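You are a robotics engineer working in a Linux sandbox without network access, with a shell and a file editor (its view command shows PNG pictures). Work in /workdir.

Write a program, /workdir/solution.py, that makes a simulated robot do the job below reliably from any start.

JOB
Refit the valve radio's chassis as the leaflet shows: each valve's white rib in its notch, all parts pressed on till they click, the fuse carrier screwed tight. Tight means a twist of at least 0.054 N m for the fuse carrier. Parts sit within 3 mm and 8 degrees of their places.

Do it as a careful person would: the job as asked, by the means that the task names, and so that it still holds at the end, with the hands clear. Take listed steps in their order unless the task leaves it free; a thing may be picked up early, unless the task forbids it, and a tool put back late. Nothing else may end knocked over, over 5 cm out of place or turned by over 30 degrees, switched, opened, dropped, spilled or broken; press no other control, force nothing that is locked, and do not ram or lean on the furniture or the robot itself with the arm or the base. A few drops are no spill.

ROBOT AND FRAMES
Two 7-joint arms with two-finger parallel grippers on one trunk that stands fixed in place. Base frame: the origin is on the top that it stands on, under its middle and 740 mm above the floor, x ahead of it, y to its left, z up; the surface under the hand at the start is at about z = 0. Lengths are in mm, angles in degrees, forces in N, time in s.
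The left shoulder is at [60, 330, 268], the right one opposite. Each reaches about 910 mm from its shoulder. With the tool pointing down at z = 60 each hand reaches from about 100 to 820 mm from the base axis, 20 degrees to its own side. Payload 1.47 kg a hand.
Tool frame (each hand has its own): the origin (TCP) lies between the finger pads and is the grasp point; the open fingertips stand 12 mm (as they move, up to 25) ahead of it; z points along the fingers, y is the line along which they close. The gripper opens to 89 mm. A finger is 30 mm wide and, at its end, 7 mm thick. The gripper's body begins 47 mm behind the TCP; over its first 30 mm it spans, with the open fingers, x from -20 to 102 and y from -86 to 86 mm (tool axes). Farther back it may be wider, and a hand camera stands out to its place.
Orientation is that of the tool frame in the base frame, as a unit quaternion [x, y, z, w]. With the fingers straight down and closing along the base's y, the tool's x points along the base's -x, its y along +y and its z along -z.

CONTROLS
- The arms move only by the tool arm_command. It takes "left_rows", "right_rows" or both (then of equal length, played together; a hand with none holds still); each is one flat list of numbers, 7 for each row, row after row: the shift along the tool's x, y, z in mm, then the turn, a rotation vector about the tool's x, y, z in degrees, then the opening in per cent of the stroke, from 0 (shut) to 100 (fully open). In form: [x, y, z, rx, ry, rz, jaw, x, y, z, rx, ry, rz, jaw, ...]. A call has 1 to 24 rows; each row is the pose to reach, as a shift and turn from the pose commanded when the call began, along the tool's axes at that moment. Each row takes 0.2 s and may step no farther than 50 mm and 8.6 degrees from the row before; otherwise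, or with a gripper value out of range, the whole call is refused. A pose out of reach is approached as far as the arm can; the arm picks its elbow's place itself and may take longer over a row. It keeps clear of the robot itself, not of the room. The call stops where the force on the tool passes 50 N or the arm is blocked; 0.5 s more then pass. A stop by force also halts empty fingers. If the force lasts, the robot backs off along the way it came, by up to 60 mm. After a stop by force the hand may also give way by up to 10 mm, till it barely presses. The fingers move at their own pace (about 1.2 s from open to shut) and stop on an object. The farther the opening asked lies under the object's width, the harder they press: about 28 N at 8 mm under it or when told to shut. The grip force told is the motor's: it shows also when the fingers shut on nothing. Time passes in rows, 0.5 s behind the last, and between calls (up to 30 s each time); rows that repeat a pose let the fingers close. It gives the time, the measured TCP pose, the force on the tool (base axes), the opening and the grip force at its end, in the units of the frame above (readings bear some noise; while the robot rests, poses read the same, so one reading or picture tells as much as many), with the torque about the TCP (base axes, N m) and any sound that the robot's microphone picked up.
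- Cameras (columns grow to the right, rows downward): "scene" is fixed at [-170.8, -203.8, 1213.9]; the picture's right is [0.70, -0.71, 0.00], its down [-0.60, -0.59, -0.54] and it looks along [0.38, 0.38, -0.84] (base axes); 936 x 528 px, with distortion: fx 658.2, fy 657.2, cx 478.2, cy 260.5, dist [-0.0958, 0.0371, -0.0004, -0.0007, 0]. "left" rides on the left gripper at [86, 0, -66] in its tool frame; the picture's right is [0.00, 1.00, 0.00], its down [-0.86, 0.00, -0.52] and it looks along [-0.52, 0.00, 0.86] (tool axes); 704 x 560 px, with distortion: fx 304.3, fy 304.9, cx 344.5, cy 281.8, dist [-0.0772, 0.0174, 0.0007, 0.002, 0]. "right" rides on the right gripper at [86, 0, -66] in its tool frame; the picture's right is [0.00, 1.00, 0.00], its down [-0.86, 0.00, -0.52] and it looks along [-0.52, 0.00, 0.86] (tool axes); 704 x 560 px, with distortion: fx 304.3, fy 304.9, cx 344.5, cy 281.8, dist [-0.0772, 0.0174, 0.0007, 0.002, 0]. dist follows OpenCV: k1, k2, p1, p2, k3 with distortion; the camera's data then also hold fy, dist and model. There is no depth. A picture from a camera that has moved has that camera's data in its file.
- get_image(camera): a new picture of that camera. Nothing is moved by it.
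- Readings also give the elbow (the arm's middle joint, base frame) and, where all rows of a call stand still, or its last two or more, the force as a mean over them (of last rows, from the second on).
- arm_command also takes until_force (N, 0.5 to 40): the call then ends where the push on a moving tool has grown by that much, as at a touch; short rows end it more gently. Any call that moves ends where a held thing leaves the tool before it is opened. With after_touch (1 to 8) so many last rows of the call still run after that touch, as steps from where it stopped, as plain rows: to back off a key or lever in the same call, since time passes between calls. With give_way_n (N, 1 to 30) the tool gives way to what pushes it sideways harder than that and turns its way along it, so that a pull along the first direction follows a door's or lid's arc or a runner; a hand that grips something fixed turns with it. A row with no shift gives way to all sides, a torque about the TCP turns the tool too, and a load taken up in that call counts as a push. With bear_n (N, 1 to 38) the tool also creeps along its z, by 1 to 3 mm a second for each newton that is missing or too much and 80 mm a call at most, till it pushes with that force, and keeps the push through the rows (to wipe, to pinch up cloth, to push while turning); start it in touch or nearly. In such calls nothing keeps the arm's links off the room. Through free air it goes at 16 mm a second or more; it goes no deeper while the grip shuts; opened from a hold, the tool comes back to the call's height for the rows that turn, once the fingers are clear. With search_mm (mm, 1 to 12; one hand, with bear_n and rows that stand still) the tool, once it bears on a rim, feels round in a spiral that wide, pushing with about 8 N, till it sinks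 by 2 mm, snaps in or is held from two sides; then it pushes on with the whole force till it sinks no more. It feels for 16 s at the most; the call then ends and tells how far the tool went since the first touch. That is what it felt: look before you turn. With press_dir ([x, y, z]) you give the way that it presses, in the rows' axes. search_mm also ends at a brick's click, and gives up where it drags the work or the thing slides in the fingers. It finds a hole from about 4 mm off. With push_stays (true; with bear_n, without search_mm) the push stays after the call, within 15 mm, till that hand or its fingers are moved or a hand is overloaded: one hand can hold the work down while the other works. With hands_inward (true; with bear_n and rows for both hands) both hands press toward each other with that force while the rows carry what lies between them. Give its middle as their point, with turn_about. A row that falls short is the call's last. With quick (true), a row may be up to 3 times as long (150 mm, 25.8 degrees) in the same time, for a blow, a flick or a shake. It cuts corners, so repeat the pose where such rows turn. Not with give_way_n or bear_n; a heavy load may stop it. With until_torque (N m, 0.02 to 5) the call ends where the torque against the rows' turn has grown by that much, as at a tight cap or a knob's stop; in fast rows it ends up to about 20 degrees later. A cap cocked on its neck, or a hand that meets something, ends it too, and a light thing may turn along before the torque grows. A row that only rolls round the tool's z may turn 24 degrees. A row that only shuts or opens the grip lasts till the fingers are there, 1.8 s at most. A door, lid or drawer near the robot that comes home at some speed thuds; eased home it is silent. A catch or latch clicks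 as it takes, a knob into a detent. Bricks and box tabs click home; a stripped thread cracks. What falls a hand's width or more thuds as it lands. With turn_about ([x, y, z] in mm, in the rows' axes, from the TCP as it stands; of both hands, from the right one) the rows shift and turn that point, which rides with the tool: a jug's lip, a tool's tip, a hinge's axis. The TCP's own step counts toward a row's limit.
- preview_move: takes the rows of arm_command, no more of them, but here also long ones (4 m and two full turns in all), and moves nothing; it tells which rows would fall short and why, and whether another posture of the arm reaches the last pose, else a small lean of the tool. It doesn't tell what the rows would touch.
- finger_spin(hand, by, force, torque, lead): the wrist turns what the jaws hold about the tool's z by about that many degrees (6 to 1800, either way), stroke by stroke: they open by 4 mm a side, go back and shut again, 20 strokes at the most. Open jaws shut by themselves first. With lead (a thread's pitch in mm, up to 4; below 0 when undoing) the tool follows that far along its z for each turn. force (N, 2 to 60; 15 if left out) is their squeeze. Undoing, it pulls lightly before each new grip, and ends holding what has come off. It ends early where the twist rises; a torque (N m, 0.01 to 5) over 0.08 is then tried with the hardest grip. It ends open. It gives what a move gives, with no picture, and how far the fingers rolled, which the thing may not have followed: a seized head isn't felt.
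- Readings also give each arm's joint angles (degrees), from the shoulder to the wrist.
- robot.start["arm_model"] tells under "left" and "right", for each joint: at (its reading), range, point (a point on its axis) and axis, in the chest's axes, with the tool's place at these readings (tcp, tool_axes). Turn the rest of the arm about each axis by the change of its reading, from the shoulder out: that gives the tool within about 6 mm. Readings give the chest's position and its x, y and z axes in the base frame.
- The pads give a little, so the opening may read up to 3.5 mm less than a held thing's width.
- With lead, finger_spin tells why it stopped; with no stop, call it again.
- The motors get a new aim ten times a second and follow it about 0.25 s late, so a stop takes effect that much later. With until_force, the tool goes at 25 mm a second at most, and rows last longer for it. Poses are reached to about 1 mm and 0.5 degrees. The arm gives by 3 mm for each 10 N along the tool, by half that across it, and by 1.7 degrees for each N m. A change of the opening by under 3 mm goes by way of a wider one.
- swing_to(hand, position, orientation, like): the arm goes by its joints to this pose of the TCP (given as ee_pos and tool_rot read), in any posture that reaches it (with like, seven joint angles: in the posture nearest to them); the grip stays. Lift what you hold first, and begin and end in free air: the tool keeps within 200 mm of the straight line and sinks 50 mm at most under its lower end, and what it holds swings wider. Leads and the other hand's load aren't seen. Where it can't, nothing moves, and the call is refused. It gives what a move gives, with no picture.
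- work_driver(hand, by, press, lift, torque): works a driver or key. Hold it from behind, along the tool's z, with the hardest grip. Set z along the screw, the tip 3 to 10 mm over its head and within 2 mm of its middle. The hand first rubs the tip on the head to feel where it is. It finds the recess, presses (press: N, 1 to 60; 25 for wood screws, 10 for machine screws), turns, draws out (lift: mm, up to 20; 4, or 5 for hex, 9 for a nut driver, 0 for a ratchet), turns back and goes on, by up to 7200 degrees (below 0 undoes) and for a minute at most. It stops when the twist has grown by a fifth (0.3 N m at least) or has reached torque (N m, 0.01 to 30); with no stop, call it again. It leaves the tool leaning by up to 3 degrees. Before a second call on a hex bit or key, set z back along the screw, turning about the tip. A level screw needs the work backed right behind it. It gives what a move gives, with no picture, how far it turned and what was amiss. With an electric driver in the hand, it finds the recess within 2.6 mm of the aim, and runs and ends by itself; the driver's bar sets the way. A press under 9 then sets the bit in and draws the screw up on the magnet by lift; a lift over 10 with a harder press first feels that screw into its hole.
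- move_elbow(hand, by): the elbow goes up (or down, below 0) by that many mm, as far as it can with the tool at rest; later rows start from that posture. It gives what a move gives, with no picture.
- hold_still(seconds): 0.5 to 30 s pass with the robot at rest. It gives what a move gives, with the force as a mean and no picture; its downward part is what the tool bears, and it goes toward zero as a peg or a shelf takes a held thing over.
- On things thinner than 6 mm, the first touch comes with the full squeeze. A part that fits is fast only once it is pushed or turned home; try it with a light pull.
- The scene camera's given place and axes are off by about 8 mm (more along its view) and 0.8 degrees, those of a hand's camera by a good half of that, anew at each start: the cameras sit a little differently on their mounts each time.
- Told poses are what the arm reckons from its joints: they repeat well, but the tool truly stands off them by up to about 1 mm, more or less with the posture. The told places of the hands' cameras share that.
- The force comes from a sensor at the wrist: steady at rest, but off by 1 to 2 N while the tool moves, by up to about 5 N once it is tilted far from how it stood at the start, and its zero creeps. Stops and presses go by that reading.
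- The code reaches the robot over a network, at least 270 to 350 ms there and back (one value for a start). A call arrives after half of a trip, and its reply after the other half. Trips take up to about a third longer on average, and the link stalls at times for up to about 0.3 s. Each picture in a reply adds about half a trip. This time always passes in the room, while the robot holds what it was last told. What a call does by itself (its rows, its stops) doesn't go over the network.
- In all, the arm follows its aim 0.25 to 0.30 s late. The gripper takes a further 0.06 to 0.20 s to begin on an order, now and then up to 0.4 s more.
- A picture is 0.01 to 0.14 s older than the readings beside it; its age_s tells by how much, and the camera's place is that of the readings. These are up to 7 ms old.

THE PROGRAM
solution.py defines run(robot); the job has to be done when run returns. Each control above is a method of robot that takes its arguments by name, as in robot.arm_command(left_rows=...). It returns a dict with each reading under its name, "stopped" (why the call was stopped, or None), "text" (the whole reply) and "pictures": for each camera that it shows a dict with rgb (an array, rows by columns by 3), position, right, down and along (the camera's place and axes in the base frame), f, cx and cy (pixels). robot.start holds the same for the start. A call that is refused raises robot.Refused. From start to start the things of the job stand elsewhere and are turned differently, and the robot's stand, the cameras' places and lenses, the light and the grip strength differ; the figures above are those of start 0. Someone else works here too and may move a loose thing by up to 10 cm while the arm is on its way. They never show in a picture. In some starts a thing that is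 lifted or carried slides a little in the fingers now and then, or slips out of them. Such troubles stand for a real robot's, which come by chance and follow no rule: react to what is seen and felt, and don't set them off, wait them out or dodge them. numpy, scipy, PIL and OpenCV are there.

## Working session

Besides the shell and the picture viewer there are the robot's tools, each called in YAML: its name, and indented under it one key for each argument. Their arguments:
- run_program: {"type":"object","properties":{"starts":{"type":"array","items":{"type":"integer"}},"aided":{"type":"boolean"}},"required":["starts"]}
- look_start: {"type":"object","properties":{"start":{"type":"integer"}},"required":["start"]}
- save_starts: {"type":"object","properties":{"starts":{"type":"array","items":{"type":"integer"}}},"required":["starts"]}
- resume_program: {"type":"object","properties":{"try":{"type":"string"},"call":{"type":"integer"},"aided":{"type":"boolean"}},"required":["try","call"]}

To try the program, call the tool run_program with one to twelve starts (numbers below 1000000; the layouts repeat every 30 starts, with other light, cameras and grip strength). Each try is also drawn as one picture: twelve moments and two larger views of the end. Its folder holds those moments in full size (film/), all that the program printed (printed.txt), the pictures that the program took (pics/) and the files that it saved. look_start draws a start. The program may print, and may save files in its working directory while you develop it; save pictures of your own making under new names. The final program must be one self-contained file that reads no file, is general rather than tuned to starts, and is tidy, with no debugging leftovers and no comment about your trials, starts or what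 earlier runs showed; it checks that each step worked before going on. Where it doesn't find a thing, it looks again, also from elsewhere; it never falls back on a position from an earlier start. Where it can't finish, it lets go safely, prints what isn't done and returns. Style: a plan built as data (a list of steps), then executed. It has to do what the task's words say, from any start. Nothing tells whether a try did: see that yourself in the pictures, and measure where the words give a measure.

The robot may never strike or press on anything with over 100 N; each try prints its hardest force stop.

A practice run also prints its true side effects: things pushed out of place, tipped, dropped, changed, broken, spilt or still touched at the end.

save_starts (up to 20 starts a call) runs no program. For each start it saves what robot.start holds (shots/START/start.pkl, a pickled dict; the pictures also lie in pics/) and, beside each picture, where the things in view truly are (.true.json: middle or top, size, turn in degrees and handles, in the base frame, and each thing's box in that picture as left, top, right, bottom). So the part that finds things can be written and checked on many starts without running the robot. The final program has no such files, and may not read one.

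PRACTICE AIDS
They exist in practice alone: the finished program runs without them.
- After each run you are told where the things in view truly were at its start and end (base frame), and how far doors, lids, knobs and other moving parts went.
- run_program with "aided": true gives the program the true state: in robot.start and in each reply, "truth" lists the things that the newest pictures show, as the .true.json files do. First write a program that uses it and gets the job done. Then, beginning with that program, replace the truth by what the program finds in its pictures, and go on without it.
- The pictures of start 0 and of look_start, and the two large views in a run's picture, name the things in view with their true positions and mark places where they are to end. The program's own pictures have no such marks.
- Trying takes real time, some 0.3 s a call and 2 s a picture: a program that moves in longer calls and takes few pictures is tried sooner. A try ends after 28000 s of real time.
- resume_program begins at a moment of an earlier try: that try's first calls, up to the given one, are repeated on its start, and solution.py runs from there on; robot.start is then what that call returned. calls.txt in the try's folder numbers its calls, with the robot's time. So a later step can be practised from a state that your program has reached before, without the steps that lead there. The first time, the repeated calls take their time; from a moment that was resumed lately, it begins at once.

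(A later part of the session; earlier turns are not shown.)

```bash
cd /workdir; cat dev/labels.py dev/lab0.py dev/lab1.py dev/net.py dev/packnet.py dev/vw.py; tail -2 /tmp/train2.log; ls -la dev/*.pkl data | head -50
```

```text
from lab0 import *
import os
ROOM=json.load(open('/workdir/dev/room.json')); PARTS=json.load(open('/workdir/dev/parts.json'))
def kind_of(name):
    name=name.replace(' wave','')
    return [k for k in KINDS if k.name.endswith(name)][0]
def truth_pose(t):
    k=kind_of(t['name']); c=np.array(t['centre'],float)
    A=turn(2,t['yaw']-(90 if k.symmetry==1 else 0))
    return k,c-A[:,2]*k.height/2,A
def box_hit(eye,P,c,yaw,lo,hi):
    R=turn(2,yaw) if np.isscalar(yaw) else yaw; o=(eye-c)@R; d=(P-eye)@R; d[abs(d)<1e-9]=1e-9; a=(np.array(lo)-o)/d; b=(np.array(hi)-o)/d
    tn=np.minimum(a,b).max(-1); tf=np.maximum(a,b).min(-1); return (tn<tf)&(tn<1-1.5/length(d))&(tf>0)
def render(w,things,chs,leaf,balls,tool):
    """things: (kind,foot,axes,hide_below). labels: class, height, ignore"""
    H,Wd=w.rgb.shape[:2]; cls=np.zeros((H,Wd),'u1'); hgt=np.zeros((H,Wd),'u1'); ign=np.zeros((H,Wd),'u1'); zb=np.full((H,Wd),1e9,'f4'); cen=[]
    for k,foot,A,*rest in things:
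        R=k.rings(32)@A.T+foot; loc=(R.reshape(-1,3)-w.position)@w.axes
        if (loc[:,2]<.35*length(loc)).any(): continue
        px=w.project(R); lo=np.maximum(px.min((0,1)).astype(int)-1,0); hi=np.minimum(px.max((0,1)).astype(int)+2,(Wd,H))
        if (hi<=lo).any(): continue
        m=np.zeros(((hi-lo)[::-1]*4),'u1'); q=((px-lo+.5)*4-.5)*16
        for a,b in zip(q,q[1:]): cv2.fillConvexPoly(m,cv2.convexHull(np.r_[a,b].round().astype('i4')),255,8,4)
        m=cv2.resize(m,None,fx=.25,fy=.25,interpolation=cv2.INTER_AREA)>150; r,c=np.nonzero(m)
        if not len(r): continue
        r+=lo[1]; c+=lo[0]; d=w.rays(np.c_[c,r]); mid=foot+A[:,2]*k.height/2; rad=np.hypot(k.height/2,np.hypot(k.radius,k.breadth))+1
        ts=(length(mid-w.position)+np.arange(-rad,rad,1.)).astype('f4'); X=((w.position-foot)@A).astype('f4')+(d@A).astype('f4')[:,None]*ts[:,None]
        pz,pr=np.array(k.profile).T; rr=np.interp(X[...,2],pz,pr)
        out=np.maximum(abs(X[...,0])-rr,abs(X[...,1])-k.breadth) if k.breadth else np.hypot(X[...,0],X[...,1])-rr
        out=np.maximum(out,abs(X[...,2]-k.height/2)-k.height/2); i=(out<=np.maximum(out.min(1,keepdims=True),0)).argmax(1); t=ts[i]; z=X[np.arange(len(i)),i,2]; P=w.position+d*t[:,None]
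        occ=box_hit(w.position,P,chs[:3],chs[3],(-174.5,-107,0),(174.5,107,44.5))|box_hit(w.position,P,chs[:3],chs[3],(89,51,0),(167,101,81))|box_hit(w.position,P,np.zeros(3),0,(-110,-30,88),(70,30,105))
        if rest and rest[0]: occ|=rest[0](P,z)
        L=turn(2,leaf[2]); o=(w.position-[leaf[0],leaf[1],0])@L; e=(P-w.position)@L; nrm=np.array([267,0,-152.]); s=-(o@nrm)/(e@nrm); Q=o+e*s[:,None]; occ|=(s>0)&(s<1)&(abs(Q[:,1])<210)&(Q[:,2]>0)&(Q[:,2]<267)
        may=box_hit(w.position,P,np.array([leaf[0],leaf[1],0]),leaf[2],(100,-200,0),(200,200,170))
        B=balls[:,:3]-w.position; al=d@B.T; ds=np.sqrt(np.maximum((B*B).sum(1)-al**2,0)); front=(al>balls[:,3])&(al<t[:,None]); big=balls[:,3]>16
        occ|=(front&(ds<balls[:,3]-np.where(big,12,.5))).any(1); may|=(front&(ds<balls[:,3]+np.where(big,6,2))).any(1)
        if tool:
            tp,tA,op=tool; tip=fingertip(op)
            for sg in (1,-1):
                F=tA*[1,sg,1]; occ|=box_hit(w.position,P,tp,F,(-14.3,op/2+.5,tip-50),(14.3,op/2+7,tip-.7)); may|=box_hit(w.position,P,tp,F,(-15.7,op/2+.5,tip-50),(15.7,op/2+14,tip+.7))
        ok=~occ&(t<zb[r,c]); r,c=r[ok],c[ok]; zb[r,c]=t[ok]; cls[r,c]=KINDS.index(k)+1; hgt[r,c]=(z[ok]/k.height).clip(0,1)*255; ign[r,c]=may[ok]|(length(mid-w.position)>3*w.focal[0])
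        if (~ign[r,c].astype(bool)).sum()>30: cen.append((c.mean(),r.mean(),KINDS.index(k)))
    return np.dstack([cls,hgt,ign]),cen
MASTB=np.array([(0,0,25,48)]+[(-5-.23*(z-105),0,z,17.1) for z in range(60,800,14)],float)
def label_balls(p):
    B=screens(p); own=length(B[:,:3]-p['tcp'][0])<70
    return B[~(own&(B[:,3]<5))]
def pack(w,lab,cen,n): return dict(jpg=cv2.imencode('.jpg',w.rgb[...,::-1],[1,96,cv2.IMWRITE_JPEG_SAMPLING_FACTOR,cv2.IMWRITE_JPEG_SAMPLING_FACTOR_444])[1],lab=cv2.imencode('.png',lab)[1],cen=cen,n=n)
def overlay(rgb,lab):
    im=(rgb*1.3).clip(0,255).astype('u1'); e=cv2.morphologyEx(lab[...,0],cv2.MORPH_GRADIENT,np.ones((2,2)))>0; im[e]=(0,255,0); im[lab[...,2]>0]=(255,0,255); return im
def static_things(n):
    T=[]
    for t in PARTS[str(n)]:
        if t['tilt']: k=kind_of(t['name']); A=turn(2,t['yaw']-90)@turn(1,90); T.append((k,np.array(t['centre'])-A[:,2]*k.height/2,A))
        else: T.append(truth_pose(t))
    return T
if __name__=='__main__':
    D=[]; os.makedirs('/workdir/data',exist_ok=True)
    for n in map(int,sys.argv[1:]):
        T=static_things(n); ims=[]
        for w,p in zip(cviews(n),views(n)):
            lab,cen=render(w,T,CAL[n]['state'][12:],ROOM[str(n)]['leaf'],np.r_[label_balls(p),MASTB],(*p['tcp'],p['opening'][p['hand']])); D.append(pack(w,lab,cen,n)); ims.append(overlay(w.rgb,lab))
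        pickle.dump(D,open(f'/workdir/data/s{n}.pkl','wb')); D=[]
    save(sheet([ims[i] for i in (0,2,5,9,15,-1)],3,.95))
from core import *
CAL=pickle.load(open('cal.pkl','rb')); LEAF=json.load(open('leaf.json'))
def cviews(n):
    W=[]
    for p,cam in zip(views(n),CAL[n]['cams']):
        w=mkview(p); w.position,w.axes=cam; W.append(w)
    return W
def med(W,grid,maxang=52):
    S=[]
    for w in W:
        px=w.project(grid); ok=w.clear(px)&(-unit(grid-w.position)[...,2]>np.cos(np.radians(maxang)))
        if ok.any(): S.append(np.where(ok[...,None],sample(w.smooth,px),np.nan).astype('f2'))
    import warnings; warnings.simplefilter('ignore')
    if not S: return np.zeros(grid.shape,'f4')
    S=np.sort(np.array(S),0); k=(~np.isnan(S[...,:1])).sum(0,keepdims=True); return np.nan_to_num(np.take_along_axis(S,np.maximum(k-1,0)//2+0*S[:1].astype(bool),0)[0]).astype('f4')
if __name__=='__main__':
  for n in range(30):
    W=cviews(n); y=LEAF[str(n)][1]
    out={z:med(W,level_grid((-80,y-560),(720,y+640),2,z),60) for z in (17,34)}
    pickle.dump(out,open(f'/tmp/mos{n}.pkl','wb'))
from lab0 import *
def peaks(S,k,known,org,ok):
    S=np.where(ok,S,-9).astype('f4'); out=[]
    for p in known: cv2.circle(S,tuple(((np.array(p[:2])-org)/2).round().astype(int).tolist()),15,-9,-1)
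    for _ in range(k):
        r,c=np.unravel_index(S.argmax(),S.shape); out.append((org+2*np.array([c,r]),S[r,c])); cv2.circle(S,(int(c),int(r)),15,-9,-1)
    return out
def ringfit(W,xy,z,r,con,shape=None):
    x=np.r_[xy,0.]; O=circle(1,0,32)
    for win in (5,3,2):
        obs=[]
        for w in W:
            P=np.r_[x[:2],z]+r*O; px=w.project(P); d=unit(P.mean(0)-w.position)
            if -d[2]<.55 or not w.clear(px,8).all(): continue
            al=w.project(P+np.cross(UP,O))-px; ac=w.project(P+O)-px; nm=unit(al[:,::-1]*(1,-1)); nm*=np.sign((nm*ac).sum(-1))[:,None]
            s,f=edge_shifts(w.smooth,px,nm,np.tile(con,(32,1)),win); J=np.stack([((w.project(P+e)-px)*nm).sum(-1) for e in np.eye(3)[:2]]+[(nm*ac).sum(-1)],-1); obs.append((s[f],J[f]))
        if not obs: return x,0
        s=np.concatenate([o[0] for o in obs]); J=np.concatenate([o[1] for o in obs]); d=least_squares(lambda a:J@a-s,np.zeros(3),loss='cauchy',f_scale=.5).x; x[:2]+=d[:2]; x[2]=d[2]
    return x,len(obs)
OUT={}; ims=[]
for n in range(30):
    M=pickle.load(open(f'/tmp/mos{n}.pkl','rb')); lf=LEAF[str(n)]; org=np.array([-80,lf[1]-560]); G=level_grid(org,(720,lf[1]+640),2,0)[:M[17].shape[0],:M[17].shape[1]]; W=cviews(n)
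    C=Chassis(); C.state=CAL[n]['state']; L=(G-C.state[12:15])@turn(2,C.yaw); ok=((abs(L[...,0])>183)|(abs(L[...,1])>115))&~((G[...,0]>lf[0]+10)&(abs(G[...,1]-lf[1])<215))&(M[17].sum(-1)>0)&(G[...,1]>lf[1]-470)&(G[...,1]<lf[1]+540)&(G[...,0]>-30)
    ok&=cv2.erode((M[17].sum(-1)>0).astype('u1'),np.ones((21,21)))>0
    for b in ((60,330),(60,-330),(0,0)): ok&=length(G[...,:2]-b)>72
    T=[dict(t) for t in LAY[n] if 'chassis' not in t['name'] and 'knob' not in t['name']]; known=[t['centre'] for t in T]
    def ring(I,a,b):
        k=np.hypot(*np.meshgrid(np.arange(-14,15),np.arange(-14,15)))*2; k=((k>=a)&(k<=b)).astype('f4'); return cv2.filter2D(I,-1,k/k.sum())
    t=tone(M[17]); lum=t.mean(-1); add=[]
    S=np.minimum(ring(t[...,0],0,4)-ring(t[...,0],9,12),ring(lum,20,27)-ring(lum,9,12)); S=np.minimum(S,ring(t[...,0]-t[...,2],0,4)-ring(t[...,0]-t[...,2],9,12)); S=S-np.maximum(ring(lum**2,9,12)-ring(lum,9,12)**2,0)**.5
    for xy,s in peaks(S,3,known,org,ok): x,k=ringfit(W,xy,20,7.3,(-70,-60,-5)); add.append(('brown knob',x,20,s,k))
    t=tone(M[34])
    for name,S,con in (('green wave coil',t[...,1]-t[...,0],(-40,-90,-60)),('purple wave coil',t[...,2]-t[...,1],(-70,-30,-80)),('yellow wave coil',t[...,1]-t[...,2],(-140,-120,-20))):
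        if not any(u['name']==name for u in T):
            xy,s=peaks(ring(S,4,9),1,known,org,ok)[0]; x,k=ringfit(W,xy,36,5,-np.array(con)); add.append((name,x,36,s,k))
    t=tone(M[17]); exp=np.r_[lf[:2]]+(-170,390); S=ring(lum,8,14)-ring(lum,0,3)-2*np.maximum(ring(lum**2,8,18)-ring(lum,8,18)**2,0)**.5
    xy,s=peaks(S,1,known+[a[1] for a in add],org,(length(G[...,:2]-exp)<150)&ok)[0]; x,k=ringfit(W,xy,12,4.5,(70,50,30)); add.append(('block',x,12,s,k))
    for name,x,h,s,k in add:
        T.append(dict(name=name,centre=[x[0],x[1],h/2],yaw=0,tilt=0,size=[0,0,h],own=True))
        im=(med(W,level_grid(x[:2]-30,x[:2]+29.9,.6,h))*1.3).clip(0,255).astype('u1'); cv2.circle(im,(50,50),2,(255,0,255),-1); cv2.putText(im,f'{n}{name[0]} {k} {x[2]:.1f}',(2,12),0,.42,(0,255,255)); ims.append(im) if 'coil' not in name else 0
    OUT[n]=T
json.dump(OUT,open('parts.json','w')); save(sheet(ims,16))
import numpy as np, cv2, pickle, glob, sys, time, os
from scipy.linalg.blas import sgemm
cv2.setNumThreads(1)
C=[16,24,32,32]; NOUT=17
# name: (taps, cin, cout)
SPEC={'stem':(1,48,16),'e1':(9,16,16),'d2':(1,64,24),'e2':(9,24,24),'d3':(1,96,32),'e3':(9,32,32),'d4':(1,128,32),'e4':(9,32,32),'f4':(9,32,32),
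      'u3':(1,32,32),'g3':(9,32,32),'u2':(1,32,24),'g2':(9,24,24),'u1':(1,24,16),'g1':(9,16,16),'out':(1,16,NOUT)}
def init(rng):
    P={}
    for k,(t,a,b) in SPEC.items():
        P[k]=(rng.normal(size=(t,a,b))*np.sqrt((2 if t==1 and k[0]!='u' else .5)/(t*a))).astype('f4'); P[k+'b']=np.zeros(b,'f4')
    P['out']*=.2; P['outb'][0]=4; return P
def acc(c,a,b): sgemm(1.,b.T,a.T,1.,c.T,overwrite_c=1)
class Net:
    def __init__(s,P): s.P=P; s.G={k:np.zeros_like(v) for k,v in P.items()}
    def lin(s,k,x):
        W=s.P[k][0]; X=x.reshape(-1,x.shape[-1]); y=X@W; y+=s.P[k+'b']
        def back(g,need=True):
            g=g.reshape(-1,g.shape[-1]); s.G[k][0]+=X.T@g; s.G[k+'b']+=np.ones(len(g),'f4')@g
            return (g@W.T).reshape(x.shape) if need else None
        return y.reshape(x.shape[:-1]+(-1,)),back
    def res(s,k,x,d=1):
        """x + conv(relu(x))"""
        H,Wd,c=x.shape; Wp=Wd+2*d; xp=np.zeros((H+2*d+1,Wp,c),'f4'); np.maximum(x,0,out=xp[d:d+H,d:d+Wd]); X=xp.reshape(-1,c); M=H*Wp; W=s.P[k]
        offs=[i*d*Wp+j*d for i in range(3) for j in range(3)]; y=np.empty((M,c),'f4'); y[:]=s.P[k+'b']
        for t,o in enumerate(offs): acc(y,X[o:o+M],W[t])
        def back(g):
            gp=np.zeros((H,Wp,c),'f4'); gp[:,:Wd]=g; gp=gp.reshape(-1,c); dX=np.zeros_like(X); s.G[k+'b']+=np.ones(M,'f4')@gp; Wt=np.ascontiguousarray(W.transpose(0,2,1))
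            for t,o in enumerate(offs): s.G[k][t]+=X[o:o+M].T@gp; acc(dX[o:o+M],gp,Wt[t])
            r=dX.reshape(xp.shape)[d:d+H,d:d+Wd]*(x>0); r+=g; return r
        return x+y.reshape(H,Wp,c)[:,:Wd],back
    def run(s,x):
        H,W,_=x.shape; xp=np.pad(x,((1,1),(1,1),(0,0)),'edge'); col=np.lib.stride_tricks.sliding_window_view(xp,(4,4,3))[::2,::2,0].reshape(H//2,W//2,48)
        a,b0=s.lin('stem',col); a1,b1=s.res('e1',a); T=[]; skips=[a1]; a=a1
        for l in '234':
            h,w,c=a.shape; m=a>0; z=(a*m).reshape(h//2,2,w//2,2,c).transpose(0,2,1,3,4).reshape(h//2,w//2,4*c)
            z,bd=s.lin('d'+l,z); a,be=s.res('e'+l,z); T.append((m,bd,be)); skips.append(a)
        a,bf=s.res('f4',a,2); U=[]
        for l in '321':
            m=a>0; z,bu=s.lin('u'+l,a*m); sk=skips[int(l)-1]; h,w,c=z.shape
            z=(sk.reshape(h,2,w,2,c)+z[:,None,:,None]).reshape(sk.shape); a,bg=s.res('g'+l,z); U.append((m,bu,bg))
        mo=a>0; y,bo=s.lin('out',a*mo)
        def back(g):
            g=bo(g)*mo; gs=[]
            for m,bu,bg in U[::-1]:
                g=bg(g); gs.append(g); g=bu(g[::2,::2]+g[1::2,::2]+g[::2,1::2]+g[1::2,1::2])*m
            g=bf(g)
            for (m,bd,be),gk in zip(T[::-1],gs[::-1]):
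                g=bd(be(g)); h,w,c=g.shape; g=g.reshape(h,w,2,2,c//4).transpose(0,2,1,3,4).reshape(m.shape)*m; g+=gk
            b0(b1(g),False)
        return y,back
MIX=np.array([[.6,1.8,1.5],[.6,0,-3.],[.6,-1.8,1.5]],'f4')
def prep(rgb): return (np.log(rgb.astype('f4')+12)-np.array([4.7,4.5,4.2],'f4'))@MIX
def crops(d,rng,n,S=160):
    im=cv2.imdecode(d['jpg'],1)[...,::-1].astype('f4'); lab=cv2.imdecode(d['lab'],1); lab[...,2]=1-lab[...,2]; H,W=im.shape[:2]
    for _ in range(n):
        if d['cen'] and rng.random()<.72:
            cen=np.array(d['cen']); w=np.array([1,1,1,1,1.5,1.5,.8,1,1.2,1.5,1.2,1.7,1.2,.8,.7])[cen[:,2].astype(int)]*(cen[:,3] if cen.shape[1]>3 else 1); c=cen[rng.choice(len(cen),p=w/w.sum()),:2]+rng.uniform(-45,45,2)
        else: c=rng.uniform((50,50),(W-50,H-50))
        c=c.clip(55,(W-55,H-55)); sc=np.exp(rng.uniform(-.25,.3)); an=rng.uniform(0,6.284); A=sc*np.array([[np.cos(an),-np.sin(an)],[np.sin(an),np.cos(an)]])@np.diag([rng.choice((-1,1)),np.exp(rng.normal(0,.04))])
        x=cv2.warpAffine(im,np.c_[A,c-A@[(S-1)/2]*1 if 0 else c-A@np.full(2,(S-1)/2)],(S,S),flags=cv2.INTER_LINEAR|cv2.WARP_INVERSE_MAP,borderMode=cv2.BORDER_REPLICATE)
        y=cv2.warpAffine(lab,np.c_[2*A,c-A@np.full(2,(S-2)/2)],(S//2,S//2),flags=cv2.INTER_NEAREST|cv2.WARP_INVERSE_MAP)
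        r=rng.random()
        if r<.25: x=cv2.GaussianBlur(x,(0,0),rng.uniform(.4,1.1))
        elif r<.55: x=(x+rng.uniform(.3,1.2)*(x-cv2.GaussianBlur(x,(0,0),1))).clip(0,255)
        g=x@np.full((3,1),1/3,'f4'); x=(g+(x-g)*np.float32(np.exp(rng.normal(0,.1)))).clip(0,255)
        x=100*(x/100)**np.float32(np.exp(rng.normal(0,.08)))*np.exp(rng.normal(0,.2)+rng.normal(0,.05,3)).astype('f4')
        x+=rng.standard_normal((S,S,1),dtype='f4')*np.float32(rng.uniform(0,4))
        yield prep(x.clip(0,255)),y
def loss(y,t):
    z=y[...,:16]; z=np.exp(z-z.max(-1,keepdims=True)); p=z/(z@np.ones((16,1),'f4')); c=t[...,0].astype(int); ok=t[...,2].astype('f4'); fg=c>0
    w=ok*(1+2*cv2.dilate(fg.astype('u1'),np.ones((7,7)))).astype('f4'); pt=np.take_along_axis(p,c[...,None],-1); np.put_along_axis(p,c[...,None],pt-1,-1)
    g=np.empty_like(y); g[...,:16]=p*w[...,None]; e=y[...,16]-(t[...,1]/np.float32(127.5)-1); m=ok*fg; g[...,16]=(e*4).clip(-1,1)*m*1.5
    return g/np.float32(c.size),np.array([(-np.log(pt[...,0]+1e-9)*w).mean(),(abs(e)*m).sum(),m.sum(),((pt[...,0]<.5)*m).sum(),((pt[...,0]<.5)*ok*~fg).sum()])
def ortho(G):
    X=G/(np.linalg.norm(G)+1e-12); tr=X.shape[0]>X.shape[1]; X=X.T if tr else X
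    for _ in range(5): A=X@X.T; X=3.4445*X+(-4.775*A+2.0315*A@A)@X
    return X.T if tr else X
if __name__=='__main__':
    out,steps,lr0=sys.argv[1],int(sys.argv[2]),float(sys.argv[3]); rng=np.random.default_rng(int(time.time()))
    P=pickle.load(open(sys.argv[4],'rb')) if len(sys.argv)>4 else init(rng); N=Net(P)
    hold=set(eval(os.environ.get('HOLD','[]'))); D=[d for f in glob.glob('/workdir/data/*.pkl') for d in pickle.load(open(f,'rb')) if d['n']%30 not in hold]
    pw=np.array([d.get('w',1.) for d in D]); pw/=pw.sum(); print(len(D),sum(v.size for v in P.values()),flush=True)
    M={k:np.zeros_like(v) for k,v in P.items()}; V={k:np.zeros_like(v) for k,v in P.items()}; pool=[]; st=0; t0=time.time()
    for it in range(1,steps+1):
        lr=lr0*min(1,it/100,(steps-it+1)/(.6*steps)+.01)
        while len(pool)<150: pool+=list(crops(D[rng.choice(len(D),p=pw)],rng,4))
        for _ in range(8):
            x,t=pool.pop(rng.integers(len(pool))); y,back=N.run(x); g,l=loss(y,t); back(g); st=st+l
        for k in P:
            g=N.G[k]; M[k]=.93*M[k]+.07*g
            if k in SPEC and k!='out':
                u=(.93*M[k]+.07*g).reshape(-1,g.shape[-1]); P[k]*=np.float32(1-lr*.02); P[k]-=np.float32(lr)*ortho(u).reshape(g.shape)
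            else: V[k]=.99*V[k]+.01*g*g; P[k]-=np.float32(lr*.3)*M[k]/(np.sqrt(V[k]/(1-.99**it))+1e-7)
            g[:]=0
        if it%250==0 or it==30:
            print(it,round(time.time()-t0),'loss %.4f h %.3f miss %.3f fp %.3f'%(st[0]/2000,st[1]/st[2]/2,st[3]/st[2],st[4]/st[2]),flush=True); st=0; pickle.dump(P,open(out,'wb'))
    pickle.dump(P,open(out,'wb'))
import pickle,sys,zlib,base64,numpy as np
sys.path.insert(0,'/workdir/dev'); from net import SPEC
P=pickle.load(open(sys.argv[1],'rb')); L=int(sys.argv[2]); b=b''
for k,(t,i,o) in SPEC.items():
    W=P[k]; lv=L*(4 if k in('stem','out') else 1); sc=np.maximum(np.sqrt((W**2).mean((0,1)))*3/lv,abs(W).max((0,1))/127).astype('<f2')
    b+=sc.tobytes()+P[k+'b'].astype('<f2').tobytes()+(W/sc.astype('f4')).round().clip(-127,127).astype('i1').tobytes()
z=zlib.compressobj(9,8,15,9,zlib.Z_HUFFMAN_ONLY); s=base64.b85encode(z.compress(b)+z.flush()).decode()
items=[f'"{k}": {v}' for k,v in SPEC.items()]; rows=[', '.join(items[i:i+4]) for i in range(0,len(items),4)]
open('/workdir/src/y_net.py','w').write('\n\n# ---------------------------------------------------------------- the network\'s layers: taps, inputs, outputs; its weights\n\nNETWORK_SHAPE = {\n    '+',\n    '.join(rows)+'}\nNETWORK = """\n'+'\n'.join(s[i:i+120] for i in range(0,len(s),120))+'\n"""\n'); print(len(s))
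import pickle,glob,cv2,numpy as np
def folder(n): return (glob.glob(f'/workdir/runs/008_start{n}')+glob.glob(f'/workdir/runs/009_start{n}')+glob.glob(f'/workdir/runs/010_start{n}'))[0]
def views(n):
    V=pickle.load(open(folder(n)+'/views.pkl','rb'))
    for p in V: p['rgb']=cv2.imdecode(p['rgb'],1)
    return V
def sheet(ims,cols,scale=1.0):
    ims=[cv2.resize(i,None,fx=scale,fy=scale,interpolation=cv2.INTER_AREA) if scale!=1 else i for i in ims]
    h=max(i.shape[0] for i in ims); w=max(i.shape[1] for i in ims)
    S=np.zeros((h*((len(ims)+cols-1)//cols),w*cols,3),'u1')
    for k,i in enumerate(ims): S[k//cols*h:k//cols*h+i.shape[0],k%cols*w:k%cols*w+i.shape[1]]=i
    return S
def save(S,name='t'): cv2.imwrite(f'/workdir/pics/{name}.png',np.ascontiguousarray(S[...,::-1]))
44750 6155 loss 0.1054 h 0.083 miss 0.101 fp 0.069
45000 6200 loss 0.0997 h 0.081 miss 0.097 fp 0.069
-rw-r--r-- 1 agent agent 47346565 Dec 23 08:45 dev/ba8.pkl
-rw-r--r-- 1 agent agent   129880 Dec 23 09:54 dev/cal.pkl
-rw-r--r-- 1 agent agent 13867452 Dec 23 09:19 dev/leaf.pkl
-rw-r--r-- 1 agent agent   258047 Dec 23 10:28 dev/w1.pkl
-rw-r--r-- 1 agent agent   258047 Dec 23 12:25 dev/w2.pkl

data:
total 129388
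drwxr-xr-x  2 agent agent    4096 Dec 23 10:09 .
drwxr-xr-x 10 agent agent    4096 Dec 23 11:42 ..
-rw-r--r--  1 agent agent 4156880 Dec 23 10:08 s0.pkl
-rw-r--r--  1 agent agent 4739140 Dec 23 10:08 s1.pkl
-rw-r--r--  1 agent agent 4641710 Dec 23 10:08 s10.pkl
-rw-r--r--  1 agent agent 3944076 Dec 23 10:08 s11.pkl
-rw-r--r--  1 agent agent 4091236 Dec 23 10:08 s12.pkl
-rw-r--r--  1 agent agent 4968432 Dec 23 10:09 s13.pkl
-rw-r--r--  1 agent agent 3393860 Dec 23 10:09 s14.pkl
-rw-r--r--  1 agent agent 4754862 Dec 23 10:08 s15.pkl
-rw-r--r--  1 agent agent 4469904 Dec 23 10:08 s16.pkl
-rw-r--r--  1 agent agent 4722668 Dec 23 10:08 s17.pkl
-rw-r--r--  1 agent agent 4157246 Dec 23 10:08 s18.pkl
-rw-r--r--  1 agent agent 4537530 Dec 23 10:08 s19.pkl
-rw-r--r--  1 agent agent 4182186 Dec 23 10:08 s2.pkl
-rw-r--r--  1 agent agent 4348809 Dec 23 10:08 s20.pkl
-rw-r--r--  1 agent agent 4523097 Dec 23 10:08 s21.pkl
-rw-r--r--  1 agent agent 4458411 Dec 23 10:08 s22.pkl
-rw-r--r--  1 agent agent 3942118 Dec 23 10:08 s23.pkl
-rw-r--r--  1 agent agent 5133865 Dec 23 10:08 s24.pkl
-rw-r--r--  1 agent agent 4778134 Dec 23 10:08 s25.pkl
-rw-r--r--  1 agent agent 3814471 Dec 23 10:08 s26.pkl
-rw-r--r--  1 agent agent 4652558 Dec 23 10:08 s27.pkl
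-rw-r--r--  1 agent agent 3868209 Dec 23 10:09 s28.pkl
-rw-r--r--  1 agent agent 4437561 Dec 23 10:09 s29.pkl
-rw-r--r--  1 agent agent 4314948 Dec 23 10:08 s3.pkl
-rw-r--r--  1 agent agent 4809699 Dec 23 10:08 s4.pkl
-rw-r--r--  1 agent agent 4420094 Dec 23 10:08 s5.pkl
-rw-r--r--  1 agent agent 4520114 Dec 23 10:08 s6.pkl
-rw-r--r--  1 agent agent 4157284 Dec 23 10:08 s7.pkl
-rw-r--r--  1 agent agent 4780137 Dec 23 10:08 s8.pkl
-rw-r--r--  1 agent agent 4709238 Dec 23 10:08 s9.pkl
```

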